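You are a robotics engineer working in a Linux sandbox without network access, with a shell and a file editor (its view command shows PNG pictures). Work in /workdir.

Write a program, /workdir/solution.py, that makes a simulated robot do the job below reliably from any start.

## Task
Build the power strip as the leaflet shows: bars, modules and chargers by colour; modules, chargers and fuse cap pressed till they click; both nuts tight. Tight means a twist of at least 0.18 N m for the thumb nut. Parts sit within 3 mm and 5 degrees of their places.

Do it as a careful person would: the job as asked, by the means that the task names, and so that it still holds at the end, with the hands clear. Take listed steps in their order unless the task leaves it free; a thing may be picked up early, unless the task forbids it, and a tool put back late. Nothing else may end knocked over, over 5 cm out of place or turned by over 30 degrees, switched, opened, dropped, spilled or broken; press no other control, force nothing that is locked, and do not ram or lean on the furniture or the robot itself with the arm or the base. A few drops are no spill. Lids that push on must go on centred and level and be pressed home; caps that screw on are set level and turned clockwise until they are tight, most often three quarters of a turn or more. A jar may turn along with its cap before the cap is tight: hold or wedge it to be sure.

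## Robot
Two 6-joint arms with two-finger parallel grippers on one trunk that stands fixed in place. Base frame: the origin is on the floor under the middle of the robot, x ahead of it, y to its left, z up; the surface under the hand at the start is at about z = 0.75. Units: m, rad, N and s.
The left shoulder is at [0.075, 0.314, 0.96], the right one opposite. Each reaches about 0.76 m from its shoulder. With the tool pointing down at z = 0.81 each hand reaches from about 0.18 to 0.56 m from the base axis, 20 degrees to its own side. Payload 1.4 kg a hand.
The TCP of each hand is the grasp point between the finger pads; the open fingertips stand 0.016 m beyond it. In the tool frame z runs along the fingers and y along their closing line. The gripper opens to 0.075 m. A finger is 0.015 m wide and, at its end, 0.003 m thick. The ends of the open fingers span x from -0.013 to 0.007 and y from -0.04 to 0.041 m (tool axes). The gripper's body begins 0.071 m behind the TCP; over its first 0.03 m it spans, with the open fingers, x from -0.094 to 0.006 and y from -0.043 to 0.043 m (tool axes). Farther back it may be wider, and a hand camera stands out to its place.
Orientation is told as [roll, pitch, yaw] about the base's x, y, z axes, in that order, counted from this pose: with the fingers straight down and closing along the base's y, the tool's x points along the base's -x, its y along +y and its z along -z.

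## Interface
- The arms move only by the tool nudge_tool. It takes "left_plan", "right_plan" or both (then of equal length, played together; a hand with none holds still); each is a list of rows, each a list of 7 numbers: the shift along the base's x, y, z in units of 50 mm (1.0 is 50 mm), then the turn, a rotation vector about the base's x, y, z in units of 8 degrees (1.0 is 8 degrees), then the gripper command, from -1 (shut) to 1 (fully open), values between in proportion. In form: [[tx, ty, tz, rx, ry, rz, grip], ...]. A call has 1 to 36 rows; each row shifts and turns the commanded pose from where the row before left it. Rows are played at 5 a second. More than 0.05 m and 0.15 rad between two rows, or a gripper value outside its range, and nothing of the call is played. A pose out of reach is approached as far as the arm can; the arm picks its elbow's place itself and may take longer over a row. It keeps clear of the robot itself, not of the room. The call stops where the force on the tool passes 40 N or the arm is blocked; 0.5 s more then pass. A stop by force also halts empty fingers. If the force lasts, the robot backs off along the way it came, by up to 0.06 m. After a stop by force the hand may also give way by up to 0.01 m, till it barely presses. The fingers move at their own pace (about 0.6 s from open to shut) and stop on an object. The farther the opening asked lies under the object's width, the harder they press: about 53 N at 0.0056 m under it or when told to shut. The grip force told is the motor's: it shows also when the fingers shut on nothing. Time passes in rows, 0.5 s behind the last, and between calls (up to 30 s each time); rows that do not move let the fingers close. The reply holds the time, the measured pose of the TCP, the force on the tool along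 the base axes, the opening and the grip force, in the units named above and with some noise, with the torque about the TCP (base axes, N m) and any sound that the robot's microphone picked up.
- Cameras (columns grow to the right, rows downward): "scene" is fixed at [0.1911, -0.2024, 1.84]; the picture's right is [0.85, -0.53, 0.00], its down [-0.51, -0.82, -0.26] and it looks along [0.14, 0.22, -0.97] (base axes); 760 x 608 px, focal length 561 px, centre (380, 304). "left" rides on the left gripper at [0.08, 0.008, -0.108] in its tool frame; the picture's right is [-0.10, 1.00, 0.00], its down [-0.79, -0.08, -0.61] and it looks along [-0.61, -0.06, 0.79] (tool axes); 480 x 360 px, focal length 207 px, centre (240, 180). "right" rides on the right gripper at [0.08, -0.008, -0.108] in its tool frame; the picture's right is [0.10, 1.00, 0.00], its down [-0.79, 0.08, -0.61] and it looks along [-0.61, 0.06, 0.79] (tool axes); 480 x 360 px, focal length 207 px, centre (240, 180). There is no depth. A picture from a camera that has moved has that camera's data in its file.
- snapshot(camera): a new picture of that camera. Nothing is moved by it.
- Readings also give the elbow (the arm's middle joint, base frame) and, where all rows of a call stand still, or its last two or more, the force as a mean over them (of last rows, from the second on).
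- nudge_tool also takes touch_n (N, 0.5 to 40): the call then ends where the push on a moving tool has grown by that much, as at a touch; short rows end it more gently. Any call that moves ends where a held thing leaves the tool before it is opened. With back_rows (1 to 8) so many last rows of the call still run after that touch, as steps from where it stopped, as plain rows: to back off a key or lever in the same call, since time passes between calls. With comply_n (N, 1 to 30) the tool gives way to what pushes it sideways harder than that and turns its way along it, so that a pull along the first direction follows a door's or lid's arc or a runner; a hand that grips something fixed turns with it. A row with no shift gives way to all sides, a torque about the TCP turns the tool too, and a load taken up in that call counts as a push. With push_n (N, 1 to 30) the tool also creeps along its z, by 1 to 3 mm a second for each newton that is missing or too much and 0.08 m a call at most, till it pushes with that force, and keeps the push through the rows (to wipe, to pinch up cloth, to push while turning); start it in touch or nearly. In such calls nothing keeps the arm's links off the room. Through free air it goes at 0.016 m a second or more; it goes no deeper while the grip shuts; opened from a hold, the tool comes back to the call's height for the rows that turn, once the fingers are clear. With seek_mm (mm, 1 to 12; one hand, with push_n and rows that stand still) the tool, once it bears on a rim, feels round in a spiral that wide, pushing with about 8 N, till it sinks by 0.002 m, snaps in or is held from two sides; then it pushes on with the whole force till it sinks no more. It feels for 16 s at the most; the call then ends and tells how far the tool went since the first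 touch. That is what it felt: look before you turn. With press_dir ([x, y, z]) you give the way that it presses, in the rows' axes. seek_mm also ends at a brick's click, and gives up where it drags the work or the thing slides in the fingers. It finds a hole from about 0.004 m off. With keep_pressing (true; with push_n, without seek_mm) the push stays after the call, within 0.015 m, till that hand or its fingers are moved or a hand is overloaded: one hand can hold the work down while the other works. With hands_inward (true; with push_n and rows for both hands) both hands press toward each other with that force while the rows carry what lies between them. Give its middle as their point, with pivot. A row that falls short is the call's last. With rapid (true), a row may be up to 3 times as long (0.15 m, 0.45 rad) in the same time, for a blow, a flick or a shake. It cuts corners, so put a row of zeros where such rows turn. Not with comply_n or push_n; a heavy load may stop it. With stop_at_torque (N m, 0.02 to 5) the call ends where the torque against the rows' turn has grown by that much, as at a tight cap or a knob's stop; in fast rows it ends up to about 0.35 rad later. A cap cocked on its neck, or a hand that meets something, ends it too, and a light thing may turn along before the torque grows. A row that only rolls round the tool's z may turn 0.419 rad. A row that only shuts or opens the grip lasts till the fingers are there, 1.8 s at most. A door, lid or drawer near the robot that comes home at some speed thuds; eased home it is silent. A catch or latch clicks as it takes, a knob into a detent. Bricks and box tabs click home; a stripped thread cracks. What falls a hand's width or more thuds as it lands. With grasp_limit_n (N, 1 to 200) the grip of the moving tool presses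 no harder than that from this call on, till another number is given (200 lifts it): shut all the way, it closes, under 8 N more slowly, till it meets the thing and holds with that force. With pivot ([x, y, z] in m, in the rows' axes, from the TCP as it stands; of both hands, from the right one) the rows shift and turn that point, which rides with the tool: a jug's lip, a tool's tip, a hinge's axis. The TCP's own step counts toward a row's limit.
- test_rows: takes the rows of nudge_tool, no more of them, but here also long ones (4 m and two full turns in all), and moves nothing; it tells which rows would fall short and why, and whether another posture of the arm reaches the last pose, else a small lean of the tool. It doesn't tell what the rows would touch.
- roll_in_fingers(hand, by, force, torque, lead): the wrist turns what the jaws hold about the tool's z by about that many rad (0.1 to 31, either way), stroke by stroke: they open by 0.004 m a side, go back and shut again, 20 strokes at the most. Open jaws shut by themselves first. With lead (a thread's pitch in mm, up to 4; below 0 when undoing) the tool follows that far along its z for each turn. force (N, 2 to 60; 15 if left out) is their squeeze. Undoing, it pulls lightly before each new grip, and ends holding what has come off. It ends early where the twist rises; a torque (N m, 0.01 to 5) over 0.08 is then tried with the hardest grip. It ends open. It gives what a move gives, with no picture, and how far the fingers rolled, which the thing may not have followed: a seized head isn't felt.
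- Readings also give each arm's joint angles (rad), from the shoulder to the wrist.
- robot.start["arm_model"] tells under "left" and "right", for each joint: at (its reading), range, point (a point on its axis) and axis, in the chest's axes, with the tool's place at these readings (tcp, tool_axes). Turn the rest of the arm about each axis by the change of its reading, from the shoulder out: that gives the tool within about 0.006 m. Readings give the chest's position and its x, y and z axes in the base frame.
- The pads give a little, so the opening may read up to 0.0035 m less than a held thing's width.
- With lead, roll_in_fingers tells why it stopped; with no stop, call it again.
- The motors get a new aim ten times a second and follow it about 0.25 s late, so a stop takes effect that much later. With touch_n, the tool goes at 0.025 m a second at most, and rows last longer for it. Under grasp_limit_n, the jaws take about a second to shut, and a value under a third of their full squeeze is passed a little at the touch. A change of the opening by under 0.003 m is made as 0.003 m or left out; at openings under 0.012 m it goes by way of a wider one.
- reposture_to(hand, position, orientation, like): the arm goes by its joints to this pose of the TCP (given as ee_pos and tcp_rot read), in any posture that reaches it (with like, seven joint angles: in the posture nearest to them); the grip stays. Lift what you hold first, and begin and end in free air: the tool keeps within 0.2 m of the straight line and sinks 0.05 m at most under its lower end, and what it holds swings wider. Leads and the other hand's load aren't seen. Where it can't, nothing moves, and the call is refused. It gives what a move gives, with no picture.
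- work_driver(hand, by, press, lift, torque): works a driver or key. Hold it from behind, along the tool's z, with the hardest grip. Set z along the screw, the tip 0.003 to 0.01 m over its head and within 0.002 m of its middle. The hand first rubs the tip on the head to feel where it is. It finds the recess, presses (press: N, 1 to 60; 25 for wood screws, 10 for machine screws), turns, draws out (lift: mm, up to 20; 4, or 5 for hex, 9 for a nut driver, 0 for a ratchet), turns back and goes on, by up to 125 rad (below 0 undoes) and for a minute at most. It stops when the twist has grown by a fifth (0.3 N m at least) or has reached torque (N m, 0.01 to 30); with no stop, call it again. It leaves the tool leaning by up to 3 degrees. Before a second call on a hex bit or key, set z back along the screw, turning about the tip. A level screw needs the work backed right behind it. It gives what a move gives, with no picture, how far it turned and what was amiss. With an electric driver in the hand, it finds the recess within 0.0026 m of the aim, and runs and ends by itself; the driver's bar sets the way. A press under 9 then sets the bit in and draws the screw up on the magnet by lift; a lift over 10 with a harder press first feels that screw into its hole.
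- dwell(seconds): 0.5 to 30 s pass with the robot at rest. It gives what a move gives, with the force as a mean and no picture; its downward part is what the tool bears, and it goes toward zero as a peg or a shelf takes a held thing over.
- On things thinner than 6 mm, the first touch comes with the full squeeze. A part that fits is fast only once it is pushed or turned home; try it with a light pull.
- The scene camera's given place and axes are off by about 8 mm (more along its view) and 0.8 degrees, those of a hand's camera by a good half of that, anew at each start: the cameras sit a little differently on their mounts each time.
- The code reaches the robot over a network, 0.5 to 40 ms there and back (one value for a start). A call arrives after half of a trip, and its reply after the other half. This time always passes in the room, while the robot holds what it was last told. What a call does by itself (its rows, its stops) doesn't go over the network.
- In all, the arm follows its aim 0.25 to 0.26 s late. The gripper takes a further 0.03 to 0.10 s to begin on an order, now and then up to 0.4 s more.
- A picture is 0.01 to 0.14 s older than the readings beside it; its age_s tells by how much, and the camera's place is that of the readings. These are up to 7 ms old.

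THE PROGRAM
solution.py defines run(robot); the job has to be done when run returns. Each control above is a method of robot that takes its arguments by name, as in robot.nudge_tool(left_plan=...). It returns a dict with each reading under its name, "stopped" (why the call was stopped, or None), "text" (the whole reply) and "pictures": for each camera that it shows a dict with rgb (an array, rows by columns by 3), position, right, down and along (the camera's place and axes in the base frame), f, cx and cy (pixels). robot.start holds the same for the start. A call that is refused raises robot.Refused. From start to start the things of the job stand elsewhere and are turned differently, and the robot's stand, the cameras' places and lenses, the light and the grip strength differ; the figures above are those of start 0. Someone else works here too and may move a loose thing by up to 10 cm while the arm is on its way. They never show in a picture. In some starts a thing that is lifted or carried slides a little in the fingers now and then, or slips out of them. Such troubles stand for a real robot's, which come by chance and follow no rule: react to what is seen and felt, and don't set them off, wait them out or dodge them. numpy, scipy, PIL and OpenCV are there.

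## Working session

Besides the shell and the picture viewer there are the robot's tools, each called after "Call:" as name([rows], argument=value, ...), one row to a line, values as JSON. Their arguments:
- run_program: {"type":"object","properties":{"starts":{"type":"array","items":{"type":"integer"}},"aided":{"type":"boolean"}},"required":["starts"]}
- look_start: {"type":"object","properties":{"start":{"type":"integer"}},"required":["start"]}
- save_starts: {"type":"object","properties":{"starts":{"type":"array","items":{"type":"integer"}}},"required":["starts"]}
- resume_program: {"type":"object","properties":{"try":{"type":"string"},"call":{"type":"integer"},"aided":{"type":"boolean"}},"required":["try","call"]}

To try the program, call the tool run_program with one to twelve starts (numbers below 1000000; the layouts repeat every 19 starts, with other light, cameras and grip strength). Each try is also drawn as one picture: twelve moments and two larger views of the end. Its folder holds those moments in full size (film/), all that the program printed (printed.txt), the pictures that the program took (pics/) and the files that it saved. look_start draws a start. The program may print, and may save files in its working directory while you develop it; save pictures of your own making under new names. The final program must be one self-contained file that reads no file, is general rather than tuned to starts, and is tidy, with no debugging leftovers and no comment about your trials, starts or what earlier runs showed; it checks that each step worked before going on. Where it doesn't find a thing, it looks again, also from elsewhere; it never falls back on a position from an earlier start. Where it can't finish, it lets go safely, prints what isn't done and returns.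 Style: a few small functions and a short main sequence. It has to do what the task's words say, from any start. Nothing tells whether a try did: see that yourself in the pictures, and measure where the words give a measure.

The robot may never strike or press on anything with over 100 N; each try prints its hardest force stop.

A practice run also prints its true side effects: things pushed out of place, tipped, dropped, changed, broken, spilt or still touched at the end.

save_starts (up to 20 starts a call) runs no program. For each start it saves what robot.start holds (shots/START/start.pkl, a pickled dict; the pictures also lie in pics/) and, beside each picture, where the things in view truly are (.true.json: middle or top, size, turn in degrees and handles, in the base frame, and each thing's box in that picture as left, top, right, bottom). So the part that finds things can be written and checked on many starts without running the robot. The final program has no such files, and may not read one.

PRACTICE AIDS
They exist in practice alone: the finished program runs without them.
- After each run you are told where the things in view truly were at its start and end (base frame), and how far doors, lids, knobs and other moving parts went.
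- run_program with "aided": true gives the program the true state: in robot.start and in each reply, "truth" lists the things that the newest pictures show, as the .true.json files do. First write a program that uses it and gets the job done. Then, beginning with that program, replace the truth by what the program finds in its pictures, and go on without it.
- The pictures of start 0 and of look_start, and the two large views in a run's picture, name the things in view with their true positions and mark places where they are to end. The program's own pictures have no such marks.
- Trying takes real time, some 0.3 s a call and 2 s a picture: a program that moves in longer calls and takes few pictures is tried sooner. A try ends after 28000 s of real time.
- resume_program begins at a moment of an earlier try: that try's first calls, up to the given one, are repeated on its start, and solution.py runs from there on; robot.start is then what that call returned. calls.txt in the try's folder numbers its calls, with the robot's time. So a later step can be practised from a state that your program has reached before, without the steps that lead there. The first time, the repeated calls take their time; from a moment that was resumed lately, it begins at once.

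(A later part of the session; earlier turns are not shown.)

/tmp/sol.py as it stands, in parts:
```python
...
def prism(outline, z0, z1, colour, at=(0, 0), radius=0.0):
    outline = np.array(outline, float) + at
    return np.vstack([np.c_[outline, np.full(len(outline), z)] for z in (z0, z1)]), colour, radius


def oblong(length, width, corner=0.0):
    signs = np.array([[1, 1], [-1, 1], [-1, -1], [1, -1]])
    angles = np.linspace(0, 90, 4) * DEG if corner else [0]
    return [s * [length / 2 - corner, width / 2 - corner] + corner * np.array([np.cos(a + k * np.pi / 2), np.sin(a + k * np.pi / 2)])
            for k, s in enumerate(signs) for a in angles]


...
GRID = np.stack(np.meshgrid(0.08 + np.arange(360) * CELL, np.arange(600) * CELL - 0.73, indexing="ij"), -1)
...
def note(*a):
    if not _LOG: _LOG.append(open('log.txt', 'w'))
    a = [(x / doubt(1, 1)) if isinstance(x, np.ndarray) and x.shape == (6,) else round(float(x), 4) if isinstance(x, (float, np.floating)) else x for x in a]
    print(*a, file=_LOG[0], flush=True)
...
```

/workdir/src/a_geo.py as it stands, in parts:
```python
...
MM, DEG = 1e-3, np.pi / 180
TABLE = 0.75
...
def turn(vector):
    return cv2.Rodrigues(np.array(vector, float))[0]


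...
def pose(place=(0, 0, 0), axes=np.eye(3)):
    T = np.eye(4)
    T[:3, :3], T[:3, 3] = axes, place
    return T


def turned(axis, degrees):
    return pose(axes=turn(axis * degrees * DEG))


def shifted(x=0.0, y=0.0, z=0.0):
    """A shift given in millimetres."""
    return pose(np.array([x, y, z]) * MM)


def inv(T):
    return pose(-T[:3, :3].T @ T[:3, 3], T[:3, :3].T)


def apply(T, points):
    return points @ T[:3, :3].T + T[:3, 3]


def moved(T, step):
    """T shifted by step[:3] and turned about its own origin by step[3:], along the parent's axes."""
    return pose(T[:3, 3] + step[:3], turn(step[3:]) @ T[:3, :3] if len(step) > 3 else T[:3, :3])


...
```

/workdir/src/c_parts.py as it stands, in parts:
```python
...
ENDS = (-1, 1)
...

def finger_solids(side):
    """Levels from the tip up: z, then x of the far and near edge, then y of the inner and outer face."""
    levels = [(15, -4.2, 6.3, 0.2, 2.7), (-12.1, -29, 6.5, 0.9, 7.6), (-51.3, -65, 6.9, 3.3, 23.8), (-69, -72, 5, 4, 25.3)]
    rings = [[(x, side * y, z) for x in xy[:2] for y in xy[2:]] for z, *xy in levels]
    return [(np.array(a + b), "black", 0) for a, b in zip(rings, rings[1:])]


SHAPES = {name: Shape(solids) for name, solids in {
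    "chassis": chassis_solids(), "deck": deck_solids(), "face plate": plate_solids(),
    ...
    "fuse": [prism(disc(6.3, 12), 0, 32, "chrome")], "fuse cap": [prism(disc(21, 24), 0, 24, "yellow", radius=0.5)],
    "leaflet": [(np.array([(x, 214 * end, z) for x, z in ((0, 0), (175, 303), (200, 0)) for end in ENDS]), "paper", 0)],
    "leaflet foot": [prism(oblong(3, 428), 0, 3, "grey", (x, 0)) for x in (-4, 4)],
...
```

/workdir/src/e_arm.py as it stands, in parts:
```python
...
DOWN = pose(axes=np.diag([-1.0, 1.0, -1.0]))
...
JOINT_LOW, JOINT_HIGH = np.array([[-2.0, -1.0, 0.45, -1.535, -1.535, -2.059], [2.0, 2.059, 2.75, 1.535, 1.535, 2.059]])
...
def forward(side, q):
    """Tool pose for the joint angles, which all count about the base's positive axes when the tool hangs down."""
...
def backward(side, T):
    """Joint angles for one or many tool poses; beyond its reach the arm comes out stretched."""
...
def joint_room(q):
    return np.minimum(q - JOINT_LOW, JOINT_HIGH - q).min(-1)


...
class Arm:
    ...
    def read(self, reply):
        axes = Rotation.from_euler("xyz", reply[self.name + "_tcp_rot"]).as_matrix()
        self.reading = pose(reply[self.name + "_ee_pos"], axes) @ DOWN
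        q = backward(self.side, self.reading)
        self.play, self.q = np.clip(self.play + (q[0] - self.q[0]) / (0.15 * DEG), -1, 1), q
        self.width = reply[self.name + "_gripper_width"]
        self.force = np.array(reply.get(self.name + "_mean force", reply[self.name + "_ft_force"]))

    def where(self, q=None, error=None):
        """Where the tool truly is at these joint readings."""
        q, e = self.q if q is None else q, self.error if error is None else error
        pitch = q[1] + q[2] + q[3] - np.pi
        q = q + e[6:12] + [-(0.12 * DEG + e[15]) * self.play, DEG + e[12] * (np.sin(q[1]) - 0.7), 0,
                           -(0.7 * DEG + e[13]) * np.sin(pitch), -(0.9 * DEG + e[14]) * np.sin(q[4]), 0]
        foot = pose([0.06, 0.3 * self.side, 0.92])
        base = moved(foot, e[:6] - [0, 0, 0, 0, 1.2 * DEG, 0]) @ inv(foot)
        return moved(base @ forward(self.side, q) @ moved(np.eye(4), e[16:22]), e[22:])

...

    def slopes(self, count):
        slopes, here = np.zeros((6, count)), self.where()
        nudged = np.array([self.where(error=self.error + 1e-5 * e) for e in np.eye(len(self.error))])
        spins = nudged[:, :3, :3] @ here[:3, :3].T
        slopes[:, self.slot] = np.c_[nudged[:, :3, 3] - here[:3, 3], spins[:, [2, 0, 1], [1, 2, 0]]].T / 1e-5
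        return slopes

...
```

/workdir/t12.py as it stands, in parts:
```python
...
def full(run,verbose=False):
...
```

```bash
cd /workdir && python3 - <<'E'
p='src/c_parts.py'; s=open(p).read()
s=s.replace('''[(np.array([(x, 214 * end, z) for x, z in ((0, 0), (175, 303), (200, 0)) for end in ENDS]), "paper", 0)],''','''[prism(oblong(200 - x, 428), 1.73 * x, 1.73 * x + 26, "paper", (100 + x / 2, 0)) for x in range(0, 170, 15)],''')
a=s.index('def finger_solids'); b=s.index('SHAPES = ')
s=s[:a]+'''def finger_solids(side):
    rings = [[(x, side * y, z) for x in xy[:2] for y in xy[2:]] for z, *xy in FINGER_LEVELS]
    return [(np.array(a + b), "black", 0) for a, b in zip(rings, rings[1:])]


# Levels of a finger: z, then x of its far and near edge, then y of its inner and outer face.
FINGER_LEVELS = np.array([(-69, -72, 5, 4, 25.3), (-51.3, -65, 6.9, 3.3, 23.8), (-12.1, -29, 6.5, 0.9, 7.6), (15, -4.2, 6.3, 0.2, 2.7)])
'''+s[b:]
open(p,'w').write(s)
E
cat > src/i_plan.py <<'E'
# ---------------------------------------------------------------- planning

def box_points(low, high, spacing):
    points = np.stack(np.meshgrid(*[np.linspace(a, b, int((b - a) / spacing) + 2) for a, b in zip(low, high)]), -1)
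    return points[((points == low) | (points == high)).any(-1)] * MM


def finger_points():
    rows = [[z] + [np.interp(z, FINGER_LEVELS[:, 0], column) for column in FINGER_LEVELS.T[1:]] for z in np.arange(16, -66, -4.5)]
    return np.array([(x, side * y, z) for z, far, close, *faces in rows for y in faces for side in ENDS
                     for x in np.linspace(far, close, int((close - far) / 6) + 2)]) * MM


FINGER_POINTS = finger_points()
BULK_POINTS = np.vstack([box_points((-94, -52, -101), (6, 52, -69), 13), box_points((-80, -36, -210), (-8, 36, -101), 25),
                         apply(shifted(80, 0, -108) @ turned(Y, -37.6), box_points((-22, -31, -30), (22, 31, 2), 13))])


def fingers_at(opening):
    return FINGER_POINTS + np.sign(FINGER_POINTS) * Y * opening / 2


class Relief:
    """The heights of all known things over the table, in cells of a millimetre."""

    def __init__(self, world, without=()):
        heights = np.full((900, 1500), TABLE, np.float32)
        solids = [apply(part.where(), solid) for part in world.parts if part not in without for solid in part.shape.solids]
        for solid in sorted(solids, key=lambda solid: solid[:, 2].max()):
            cv2.fillConvexPoly(heights, cv2.convexHull(self.cells(solid)[:, ::-1].copy()), solid[:, 2].max())
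        self.heights = {0: heights}

    def cells(self, points):
        return np.clip((points[..., :2] - GRID[0, 0]) / MM + 0.5, 0, [899, 1499]).astype(np.int32)

    def room(self, poses, points, margin):
        """How high the points stay, at each pose, over whatever lies within the margin (mm) of them."""
        if margin not in self.heights:
            self.heights[margin] = cv2.dilate(self.heights[0], cv2.getStructuringElement(cv2.MORPH_ELLIPSE, (2 * margin + 1,) * 2))
        places = points @ poses[:, :3, :3].transpose(0, 2, 1) + poses[:, None, :3, 3]
        cells = self.cells(places)
        return (places[..., 2] - self.heights[margin][cells[..., 0], cells[..., 1]]).min(1)


# How each kind is gripped: the closing line as a turn of the part's y, the width, the middle of the pads and a cost.
HOLDS = {
    "bar": [(np.eye(4), 3, (0, 0, z), cost) for z, cost in ((3, 0), (7, 1))],
    "deck": [(np.eye(4), 56, (0, 0, z), cost) for z, cost in ((2, 0), (5, 1))] + [(turned(Z, 90), 5, (0, 0, z), z - 8) for z in (13, 14, 15, 16)],
    "plate": [(np.eye(4), 58, (0, 0, z), cost) for z, cost in ((2, 0), (5, 1))],
    "module": [(turned(Z, yaw), 40, (0, 0, z), cost) for yaw in (0, 90) for z, cost in ((19, 0), (24, 1))],
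    "block": [(turned(Z, yaw), width, (0, 0, z), cost) for yaw, width in ((0, 56), (90, 34)) for z, cost in ((12, 0), (15, 0.5))],
    "nut": [(turned(Z, yaw + 22.5), 26.4, (0, 0, z), cost) for yaw in range(0, 180, 45) for z, cost in ((11, 0), (13.5, 0.5))],
    "fuse": [(turned(Z, yaw), 6.3, (0, 0, 29), 0) for yaw in range(0, 180, 30)],
    "cap": [(turned(Z, yaw), 21, (0, 0, 16), 0) for yaw in range(0, 180, 30)],
    "charger": [(turned(Z, yaw), width, (x, 0, z), cost + abs(x) / 5) for yaw, width in ((0, 33), (90, 22))
                for z, cost in ((28, 0), (35, 0.5)) for x in ((0,) if yaw else (-3.5, 0, 3.5))]}
PAD = shifted(0, 0, 8)


class Grasps:
    """All ways to hold a part: the tool's pose in its frame, the width between the fingers, and a cost."""

    def __init__(self, part):
        rolls = {"bar": range(-32, 33, 4), "deck": (-8, -4, 0, 4, 8)}.get(part.kind, (0,))
        pitches = range(-35, 36, 7) if part.long else range(-175, 181, 5) if part.kind == "charger" else range(-40, 46, 5)
        rows = [(shifted(*middle) @ line @ turned(Z, flip) @ turned(X, roll) @ turned(Y, -pitch) @ DOWN @ inv(PAD), width * MM, cost + abs(roll) / 2)
                for line, width, middle, cost in HOLDS[part.kind] for flip in (0, 180) for pitch in pitches for roll in rolls]
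        self.poses, self.widths, self.costs = map(np.array, zip(*rows))


def raised(poses, height):
    poses = np.array(poses)
    poses[..., 2, 3] += height
    return poses


def reach_costs(arm, hands):
    """The cost of working at each of these tool poses; infinite beyond the arm's reach."""
    q, above = arm.joints_for(hands), arm.joints_for(raised(hands, 0.05))
    room = np.minimum(joint_room(q), joint_room(above))
    lean = np.arccos(np.clip(-hands[..., 2, 2], -1, 1))
    cost = (lean / (30 * DEG)) ** 2 + 2 * np.maximum(1 - room / (20 * DEG), 0) ** 2 + 0.1 * q[..., 5] ** 2
    return np.where((room > 2 * DEG) & (lean < 62 * DEG) & (q[..., 0] * arm.side > -1.15) & (q[..., 1] > 0), cost, np.inf)


def crowd_costs(relief, hands, widths):
    """The cost of the open hand's nearness to other things; infinite where it would touch them."""
    costs = np.where(relief.room(hands, BULK_POINTS, 7) > 4 * MM, 0, np.inf)
    for width in np.unique(widths):
        chosen = np.flatnonzero((widths == width) & (costs == 0))
        costs[chosen] = np.select([relief.room(hands[chosen], fingers_at(width + gape), margin) > 0.7 * MM for gape, margin in GAPES],
                                  [0, 0.5, 2], np.inf)
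    return costs


GAPES = ((14 * MM, 4), (9 * MM, 2), (5 * MM, 1))


def cheapest_way(world, part, grasps, goals, stops):
    """The cheapest chain of carries from where a part lies to a goal, by way of the stops.

    Gives its cost and its first carry: the arm, the grasp's number and where that carry ends."""
    places, relief = np.array([part.where(), *goals, *stops]), Relief(world, [part])
    hands = places[:, None] @ grasps.poses
    costs = np.stack([reach_costs(arm, hands) for arm in world.arms], 1) + grasps.costs / 2
    checked = set()
    while True:
        reached, carries = np.r_[0, np.full(len(places) - 1, np.inf)], {0: []}
        for _ in range(3):
            taken = reached[:, None, None] + costs
            total = (taken.min(0) + costs).reshape(len(places), -1) + 3
            for end in np.flatnonzero(total.min(1) < reached):
                arm, grasp = divmod(total[end].argmin(), len(grasps.poses))
                start = taken[:, arm, grasp].argmin()
                reached[end], carries[end] = total[end].min(), carries[start] + [(arm, grasp, end)]
        goal = 1 + reached[1:1 + len(goals)].argmin()
        if goal not in carries:
            return np.inf, None
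        fresh = {0, *[end for _, _, end in carries[goal]]} - checked
        if not fresh:
            arm, grasp, end = carries[goal][0]
            note("way", part.name, reached[goal], [(int(a), int(g), int(e)) for a, g, e in carries[goal]], len(goals), len(checked))  #D
            return reached[goal], (world.arms[arm], grasp, end - 1)
        for index in fresh:
            open_ = np.flatnonzero(np.isfinite(costs[index]).any(0))
            costs[index][:, open_] += crowd_costs(relief, hands[index, open_], grasps.widths[open_])
        checked |= fresh


def route(world, arm, T):
    """Readings along the lowest way to a tool pose that passes clear over everything."""
    relief, goal = Relief(world, [other.held for other in world.arms]), arm.joints_for(T)
    load = [apply(arm.held.local, arm.held.shape.points[::5])] if arm.held else []
    points = np.vstack([fingers_at(max(arm.width, arm.opening))[::3], BULK_POINTS, *load])
    count = int(np.abs((goal - arm.q) * [2, 2, 2, 1.3, 1.3, 1]).max() / (0.08 if arm.held else 0.12)) + 1
    level = np.array([arm.where(q) for q in np.linspace(arm.q, goal, count + 1)])
    needed = np.maximum(0.018 - relief.room(level, points, 18), 0)
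    lifts = np.minimum(np.maximum.accumulate(needed), np.maximum.accumulate(needed[::-1])[::-1])
    joints = np.clip(arm.joints_for(raised(level, lifts)), JOINT_LOW + 0.02, JOINT_HIGH - 0.02)
    note("route", arm.name, count, lifts.max(), relief.room(np.array([arm.where(q) for q in joints]), points, 4).min())  #D
    return [forward(arm.side, q) for q in [*joints[int(lifts[0] < MM):count + int(lifts[-1] > MM)], goal]]


E
python3 - <<'E'
p='/workdir/src/e_arm.py'; s=open(p).read()
a=s.index('    def where(self'); b=s.index('    def slopes(self')
s=s[:a]+'''    def bent(self, q, e):
        """How far the joints truly stand from their readings."""
        q1, q2, q3, q4 = np.moveaxis(q[..., 1:5], -1, 0)
        return e[6:12] + np.stack(np.broadcast_arrays(-(0.12 * DEG + e[15]) * self.play, DEG + e[12] * (np.sin(q1) - 0.7), 0,
                                                      (0.7 * DEG + e[13]) * np.sin(q1 + q2 + q3), -(0.9 * DEG + e[14]) * np.sin(q4), 0), -1)

    def base(self, e):
        foot = pose([0.06, 0.3 * self.side, 0.92])
        return moved(foot, e[:6] - [0, 0, 0, 0, 1.2 * DEG, 0]) @ inv(foot)

    def where(self, q=None, error=None):
        """Where the tool truly is at these joint readings."""
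        q, e = self.q if q is None else q, self.error if error is None else error
        return moved(self.base(e) @ forward(self.side, q + self.bent(q, e)) @ moved(np.eye(4), e[16:22]), e[22:])

    def joints_for(self, poses):
        """The joint readings at which the tool truly has this pose, or each of these."""
        e, poses = self.error, np.array(poses)
        poses[..., :3, 3] -= e[22:25]
        poses[..., :3, :3] = turn(-e[25:]) @ poses[..., :3, :3]
        q = backward(self.side, inv(self.base(e)) @ poses @ inv(moved(np.eye(4), e[16:22])))
        return q - self.bent(q - self.bent(q, e), e)

    def reading_for(self, T):
        return forward(self.side, self.joints_for(T))

'''+s[b:]
open(p,'w').write(s)
E
sleep 330; cat /tmp/o12
```

```text
007_start19 err [0.9 2. ] -87.0 -87.0 8.2
  leaflet [[0.35]]
  off [1.7 1.4] 43
007_start20 err [7.8 2.5] -86.9 -87.0 8.7
  MISSING blue bar [[0.44, 0.42, 0.41, 0.41], [0.75, 0.26, 0.26, 0.25]] 0.44
  leaflet [[0.55]]
  off [8.1 5.3] 44
007_start22 err [-1.4  1.4] -86.7 -87.0 9.8
  leaflet [[0.34]]
  off [-1.3  1.3] 47
   blue bar [513.2 212.2 760.2] [ 0.2  2.2 -0.8] 0 [[0.44, 0.42, 0.42, 0.4], [0.56, 0.23, 0.22, 0.21]] 0.6 4
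   white charger [ 273.  -332.6  760.9] None 0 [[0.41, 0.37, 0.33, 0.32], [0.57, 0.54, 0.41, 0.41]] 0.61 8
007_start26 err [8.6 1.5] 94.7 95.0 16.0
  leaflet [[0.32]]
  off [8.9 1.5] 50
008_start24 err [15.1 -2.2] -87.1 -87.0 10.5
  MISSING blue bar [[0.46, 0.43, 0.42, 0.41], [0.71, 0.26, 0.23, 0.23]] 0.47
  leaflet [[0.55]]
  off [16.2 -2.3] 43
   thumb nut [ 666.1 -529.6  757.5] [ 3.1 -8.6 -0.5] 0 [[0.77, 0.55, 0.54, 0.53]] 0.68 0
008_start25 err [-4.7  4. ] -86.5 -87.0 10.0
  leaflet [[0.36]]
  off [-5.3  4.1] 46
   blue bar [512.8 211.9 760.3] [-0.2  1.9 -0.7] 0 [[0.49, 0.42, 0.41, 0.4], [0.51, 0.26, 0.24, 0.24]] 0.58 10
008_start27 err [-3.8 -2. ] -88.5 -88.0 9.5
  leaflet [[0.42]]
  off [-3.8 -1.8] 45
   blue bar [513.8 111.  759.9] [ 0.8  1.  -1.1] 0 [[0.46, 0.44, 0.42, 0.41], [0.56, 0.29, 0.27, 0.25]] 0.54 2
008_start28 err [ 8.5 -2.4] -87.3 -87.0 9.8
  leaflet [[0.46]]
  off [ 8.4 -2.1] 45
   blue bar [564.  210.5 760.5] [ 1.   0.5 -0.5] 0 [[0.44, 0.43, 0.42, 0.42], [0.74, 0.28, 0.23, 0.23]] 0.56 10
   blue charger [ 469.7 -317.6  781.8] None 0 [[0.76, 0.12, 0.06, 0.05], [0.5, 0.5, 0.08, 0.08]] 0.61 0
008_start29 err [5.4 0.6] -87.1 -87.0 9.9
  leaflet [[0.42]]
  off [ 6.5 -1. ] 46
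   blue bar [563.  310.7 760.2] [-0.   0.7 -0.8] 0 [[0.44, 0.41, 0.41, 0.41], [0.75, 0.3, 0.28, 0.28]] 0.52 10
008_start30 err [3.2 1.4] -86.9 -87.0 9.3
  leaflet [[0.41]]
  off [2.8 0.6] 43
008_start33 err [-1.   2.3] -87.0 -87.0 9.5
  leaflet [[0.42]]
  off [-0.5  2.7] 46
   blue bar [512.9 111.4 760.1] [-0.1  1.4 -0.9] 0 [[0.42, 0.41, 0.41, 0.41], [0.59, 0.31, 0.28, 0.28]] 0.55 4
008_start36 err [-0.1  3.7] -86.4 -87.0 8.7
  leaflet [[0.43]]
  MISSING blue charger [[0.75, 0.09, 0.07, 0.06], [0.62, 0.62, 0.05, 0.05]] 0.38
  off [1.  3.2] 48
   deck [ 518.  -288.5  767.8] [ 2.  -1.5  1.8] 1 [[0.95, 0.46, 0.41, 0.4]] 0.59 0
   blue bar [461.1 112.5 760.1] [-1.9  2.5 -0.9] 0 [[0.51, 0.42, 0.4, 0.39], [0.43, 0.28, 0.23, 0.22]] 0.53 0
008_start37 err [ 8.2 -0.2] -86.8 -87.0 9.8
  leaflet [[0.47]]
  off [10.5 -0.6] 45
   blue bar [612.6 162.2 760.7] [-0.4  2.2 -0.3] 0 [[0.42, 0.41, 0.41, 0.4], [0.77, 0.26, 0.22, 0.22]] 0.57 10
```

```bash
cd /workdir && ls && wc -l src/*.py && cat build.py && cat src/a_geo.py src/b_shape.py src/c_parts.py
```

```text
ba.pkl
ba.py
build.py
dims.json
exp
fing.pkl
fing.py
lay.py
lib.py
models.py
pics
res.pkl
runs
shots
solution.py
src
start0
t1.py
t10.py
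t11.py
t12.py
t13.py
t14.py
t15.py
t16.py
t17.py
t2.py
t3.py
t4.py
t5.py
t6.py
t7.py
t8.py
t9.py
v
   95 src/a_geo.py
   66 src/b_shape.py
   89 src/c_parts.py
  172 src/d_view.py
   32 src/dbg.py
  131 src/e_arm.py
  146 src/f_world.py
   67 src/g_motion.py
  193 src/h_find.py
  143 src/i_plan.py
 1134 total
#!/usr/bin/env python3
# build.py [main-file] [--final] [-o out]
import sys,glob,re
args=[a for a in sys.argv[1:] if not a.startswith('-')]
files=sorted(glob.glob('/workdir/src/[a-y]_*.py'))
body=''.join(open(f).read() for f in files)
main=open(args[0] if args else '/workdir/src/z_main.py').read()
if '--final' in sys.argv:
    out=''.join(l for l in (body+main).splitlines(True) if not l.rstrip().endswith('#D'))
else:
    out=body+open('/workdir/src/dbg.py').read()+main
open(args[1] if len(args)>1 else '/workdir/solution.py','w').write(out)
import time

import cv2
import numpy as np
from scipy import fft
from scipy.spatial import ConvexHull
from scipy.spatial.transform import Rotation

MM, DEG = 1e-3, np.pi / 180
TABLE = 0.75
X, Y, Z = np.eye(3)


# ---------------------------------------------------------------- poses

def turn(vector):
    return cv2.Rodrigues(np.array(vector, float))[0]


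def turn_vector(matrix):
    return Rotation.from_matrix(matrix).as_rotvec()


def pose(place=(0, 0, 0), axes=np.eye(3)):
    T = np.eye(4)
    T[:3, :3], T[:3, 3] = axes, place
    return T


def turned(axis, degrees):
    return pose(axes=turn(axis * degrees * DEG))


def shifted(x=0.0, y=0.0, z=0.0):
    """A shift given in millimetres."""
    return pose(np.array([x, y, z]) * MM)


def inv(T):
    return pose(-T[:3, :3].T @ T[:3, 3], T[:3, :3].T)


def apply(T, points):
    return points @ T[:3, :3].T + T[:3, 3]


def moved(T, step):
    """T shifted by step[:3] and turned about its own origin by step[3:], along the parent's axes."""
    return pose(T[:3, 3] + step[:3], turn(step[3:]) @ T[:3, :3] if len(step) > 3 else T[:3, :3])


def many_moved(T, steps):
    poses = np.tile(T, (len(steps), 1, 1))
    poses[:, :3, 3] += steps[:, :3]
    poses[:, :3, :3] = Rotation.from_rotvec(steps[:, 3:]).as_matrix() @ T[:3, :3]
    return poses


def gap(T, origin):
    """The step that moves origin to T."""
    return np.r_[T[:3, 3] - origin[:3, 3], turn_vector(T[:3, :3] @ origin[:3, :3].T)]


def size(v):
    return np.linalg.norm(v, axis=-1)


def unit(v):
    return v / np.maximum(size(v), 1e-12)[..., None]


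def heading(v):
    return np.arctan2(v[1], v[0]) / DEG


def cross_matrix(v):
    return np.array([[0, -v[2], v[1]], [v[2], 0, -v[0]], [-v[1], v[0], 0]])


def carried(origin, place):
    """How a step of a frame at origin moves a frame at place that rides on it."""
    matrix = np.eye(6)
    matrix[:3, 3:] = cross_matrix(origin[:3, 3] - place[:3, 3])
    return matrix


def both(axes):
    return np.kron(np.eye(2), axes)


def doubt(mm, degrees):
    """Standard deviations of a pose."""
    return np.r_[np.ones(3) * mm * MM, np.ones(3) * degrees * DEG]


# ---------------------------------------------------------------- shapes

class Shape:
    """Convex solids, each (corners in mm, colour, edge radius), with sample points on their edges."""

    def __init__(self, solids, spacing=2.0):
        self.solids = [corners * MM for corners, _, _ in solids]
        self.corners, self.body = np.vstack(self.solids), max(self.solids, key=lambda solid: np.ptp(solid, axis=0).prod())
        self.colours = np.array([COLOURS[colour] for _, colour, _ in solids])
        self.matt = np.array([colour not in ("chrome", "brass", "hole") for _, colour, _ in solids])
        planes, rows, self.first, offset = [], [], [], 0
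        for index, (corners, _, radius) in enumerate(solids):
            hull = ConvexHull(corners * MM)
            printed = np.ptp(corners, axis=0).min() < 0.15
            self.first.append(sum(map(len, planes)))
            planes.append(np.unique(hull.equations.round(7), axis=0))
            for a, b in {(a, b) for a, near in enumerate(hull.neighbors) for b in near if a < b}:
                na, nb = hull.equations[a, :3], hull.equations[b, :3]
                i, j = np.intersect1d(hull.simplices[a], hull.simplices[b])
                if na @ nb > 0.9999 or (printed and i < len(corners) / 2):
                    continue
                count = int(max(1, round(size(corners[i] - corners[j]) / spacing)))
                rows += [[offset + i, offset + j, (k + 0.5) / count, index, radius * MM, *na, *nb] for k in range(count)]
            offset += len(corners)
        self.planes = np.vstack(planes).astype(np.float32)
        rows = np.array(rows)
        self.ends, self.part = rows[:, :2].astype(int), rows[:, 2:3]
        start, end = self.corners[self.ends.T]
        self.points, self.tangents = start + (end - start) * self.part, unit(end - start)
        self.owner, self.radius = rows[:, 3].astype(int), rows[:, 4:5]
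        self.faces = rows[:, 5:].reshape(-1, 2, 3)
        self.low, self.high = self.corners.min(0), self.corners.max(0)

    def cast(self, T, rays):
        """Depth and solid first met by each camera ray, with the shape at T in the camera's frame."""
        normals = self.planes[:, :3] @ T[:3, :3].T.astype(np.float32)
        height = (normals @ T[:3, 3] - self.planes[:, 3]).astype(np.float32)
        slope = normals @ rays.T.astype(np.float32) + np.float32(1e-12)
        depth = height[:, None] / slope
        enter = np.maximum.reduceat(np.where(slope < 0, depth, 0), self.first)
        leave = np.minimum.reduceat(np.where(slope > 0, depth, 9), self.first)
        enter[(enter >= leave) | (enter <= 0)] = 9
        return enter.min(0), enter.argmin(0)


def prism(outline, z0, z1, colour, at=(0, 0), radius=0.0):
    outline = np.array(outline, float) + at
    return np.vstack([np.c_[outline, np.full(len(outline), z)] for z in (z0, z1)]), colour, radius


def oblong(length, width, corner=0.0):
    signs = np.array([[1, 1], [-1, 1], [-1, -1], [1, -1]])
    angles = np.linspace(0, 90, 4) * DEG if corner else [0]
    return [s * [length / 2 - corner, width / 2 - corner] + corner * np.array([np.cos(a + k * np.pi / 2), np.sin(a + k * np.pi / 2)])
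            for k, s in enumerate(signs) for a in angles]


def disc(diameter, sides=16):
    angles = np.arange(sides) * 2 * np.pi / sides
    return np.c_[np.cos(angles), np.sin(angles)] * diameter / 2


def decal(outline, z, colour, at=(0, 0)):
    return prism(outline, z, z + 0.1, colour, at)


COLOURS = {
    "slate": (0.43, 0.44, 0.45), "black": (0.24, 0.24, 0.25), "hole": (0.05, 0.05, 0.05), "grey": (0.60, 0.61, 0.63),
    "silver": (0.95, 0.96, 0.97), "white": (1.05, 1.05, 1.05), "brown": (0.50, 0.33, 0.23), "green": (0.28, 0.60, 0.35),
    "blue": (0.26, 0.43, 0.79), "red": (0.86, 0.29, 0.26), "tan": (0.66, 0.46, 0.29), "brass": (0.64, 0.53, 0.26),
    "orange": (1.06, 0.62, 0.30), "yellow": (0.91, 0.73, 0.22), "chrome": (0.7, 0.7, 0.7), "paper": (0.8, 0.8, 0.76)}
BARS = {"brown": -19, "green": 0, "blue": 19}
BAYS = {"black": -125, "grey": -75, "white": -25, "red": 25, "blue": 75, "green": 125}
CHARGERS = ("white", "red", "blue")
ENDS = (-1, 1)
STUD, STUD_TOP = 172, 69


def chassis_solids():
    solids = [prism(oblong(390, 74), 0, 6, "slate")]
    for end in ENDS:
        solids += [prism(oblong(43.5, 57.5), 6, 26, "black", (end * 168.2, 0)),
                   prism(disc(5.1, 12), 26, STUD_TOP - 1, "chrome", (end * STUD, 0))]
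    for colour, y in BARS.items():
        solids.append(decal(oblong(200, 6.2), 6, colour, (0, y)))
        solids += [prism(oblong(12, 3), 6, 14.5, colour, (end * 135.3, y + side * 3.8)) for end in ENDS for side in ENDS]
    return solids


def bar_solids(colour):
    return [prism(oblong(289, 3), -9, 9, "brass", radius=1), prism(oblong(220, 3.2), -5.4, 5.4, colour)]


def deck_solids():
    solids = [prism(oblong(380, 56, 4), 0, 4, "tan")]
    for end in ENDS:
        solids += [decal(disc(6.2, 12), 4, "hole", (end * STUD, 0)), prism(oblong(299, 2), 4, 9, "tan", (0, end * 23.5)),
                   prism(oblong(2, 45), 4, 9, "tan", (end * 148.5, 0))]
    solids += [prism(oblong(5, 45), 4, 9, "tan", (x, 0)) for x in range(-100, 101, 50)]
    return solids + [decal(oblong(42.5, 42.5), 4, colour, (x, 0)) for colour, x in BAYS.items()]


def module_solids(colour):
    labels = [decal(oblong(15, 4.4), 28, "grey", (0, 16.1 * end)) for end in ENDS]
    tops = {"black": [prism(disc(13.6), 28, 32, "black"), decal(disc(7.4, 12), 32, "hole"), *labels],
            "grey": [prism(oblong(15.6, 23.7), 28, 30.5, "red")],
            "green": [decal(oblong(4.6, 12.4), 28, "hole", (8 * end, 0)) for end in ENDS]}
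    slots = [decal(oblong(7, 2.4), 28, "hole", (0, 6.35 * end)) for end in ENDS]
    body = [prism(oblong(44, 44), 0, 4, colour, radius=1), prism(oblong(40, 40, 3), 4, 28, colour, radius=0.5)]
    return body + tops.get(colour, slots)


def plate_solids():
    solids = [prism(oblong(8.7, 41.3), 0, 4, "silver", (x, 0)) for x in range(-100, 101, 50)]
    for end in ENDS:
        outline = [p for p in oblong(380, 58, 4) if p[0] * end > 0] + [(end * 145.65, side * 29) for side in ENDS]
        solids += [prism(outline, 0, 4, "silver"), decal(disc(6.2, 12), 4, "slate", (end * STUD, 0)),
                   prism(oblong(291.3, 8.35), 0, 4, "silver", (0, end * 24.825))]
    return solids


def charger_solids(colour):
    blades = [prism(oblong(6.3, 1.5), -16, 0, "chrome", (0, 6.35 * end)) for end in ENDS]
    return [prism(oblong(22, 33, 3), 0, 44, colour, radius=0.7), decal(oblong(5, 12.5), 44, "hole"), *blades]


def holder_solids(length, width, height, holes):
    tabs = [prism(oblong(12, 14), 0, 2, "grey", (end * (length / 2 + 6), 0)) for end in ENDS]
    return [prism(oblong(length, width, 4), 0, height, "grey"), *tabs] + [decal(disc(17), height, "black", (x, 0)) for x in holes]


def finger_solids(side):
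    rings = [[(x, side * y, z) for x in xy[:2] for y in xy[2:]] for z, *xy in FINGER_LEVELS]
    return [(np.array(a + b), "black", 0) for a, b in zip(rings, rings[1:])]


# Levels of a finger: z, then x of its far and near edge, then y of its inner and outer face.
FINGER_LEVELS = np.array([(-69, -72, 5, 4, 25.3), (-51.3, -65, 6.9, 3.3, 23.8), (-12.1, -29, 6.5, 0.9, 7.6), (15, -4.2, 6.3, 0.2, 2.7)])
SHAPES = {name: Shape(solids) for name, solids in {
    "chassis": chassis_solids(), "deck": deck_solids(), "face plate": plate_solids(),
    **{colour + " bar": bar_solids(colour) for colour in BARS},
    **{colour + " module": module_solids(colour) for colour in BAYS},
    **{colour + " charger": charger_solids(colour) for colour in CHARGERS},
    "end block": [prism(oblong(34, 56, 4), 0, 20, "orange", radius=0.7), decal(disc(6.2, 12), 20, "hole")],
    "thumb nut": [prism(disc(28.6, 8), 0, 16, "black"), decal(disc(5.8, 12), 16, "hole")],
    "fuse": [prism(disc(6.3, 12), 0, 32, "chrome")], "fuse cap": [prism(disc(21, 24), 0, 24, "yellow", radius=0.5)],
    "leaflet": [prism(oblong(200 - x, 428), 1.73 * x, 1.73 * x + 26, "paper", (100 + x / 2, 0)) for x in range(0, 170, 15)],
    "leaflet foot": [prism(oblong(3, 428), 0, 3, "grey", (x, 0)) for x in (-4, 4)],
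    "fuse holder": holder_solids(30, 26, 12, []), "charger holder": holder_solids(174, 40, 18, [-58, 0, 58])}.items()}
FINGERS = {side: Shape(finger_solids(side)) for side in ENDS}
PALM = Shape([prism(oblong(100, 90), -125, -66, "black", (-44, 0))])
FINGER_OUTLINE = np.array([(-44.8, 2.1, -29.1), (-16.7, 0.2, 1.2), (-4.2, 0.2, 15.05), (6.05, 0.33, 15), (6.3, 2.73, 14.95),
                           (6.5, 7.63, -12.2), (6.9, 23.75, -51.4), (4.1, 25.3, -66.5)]) * MM
```

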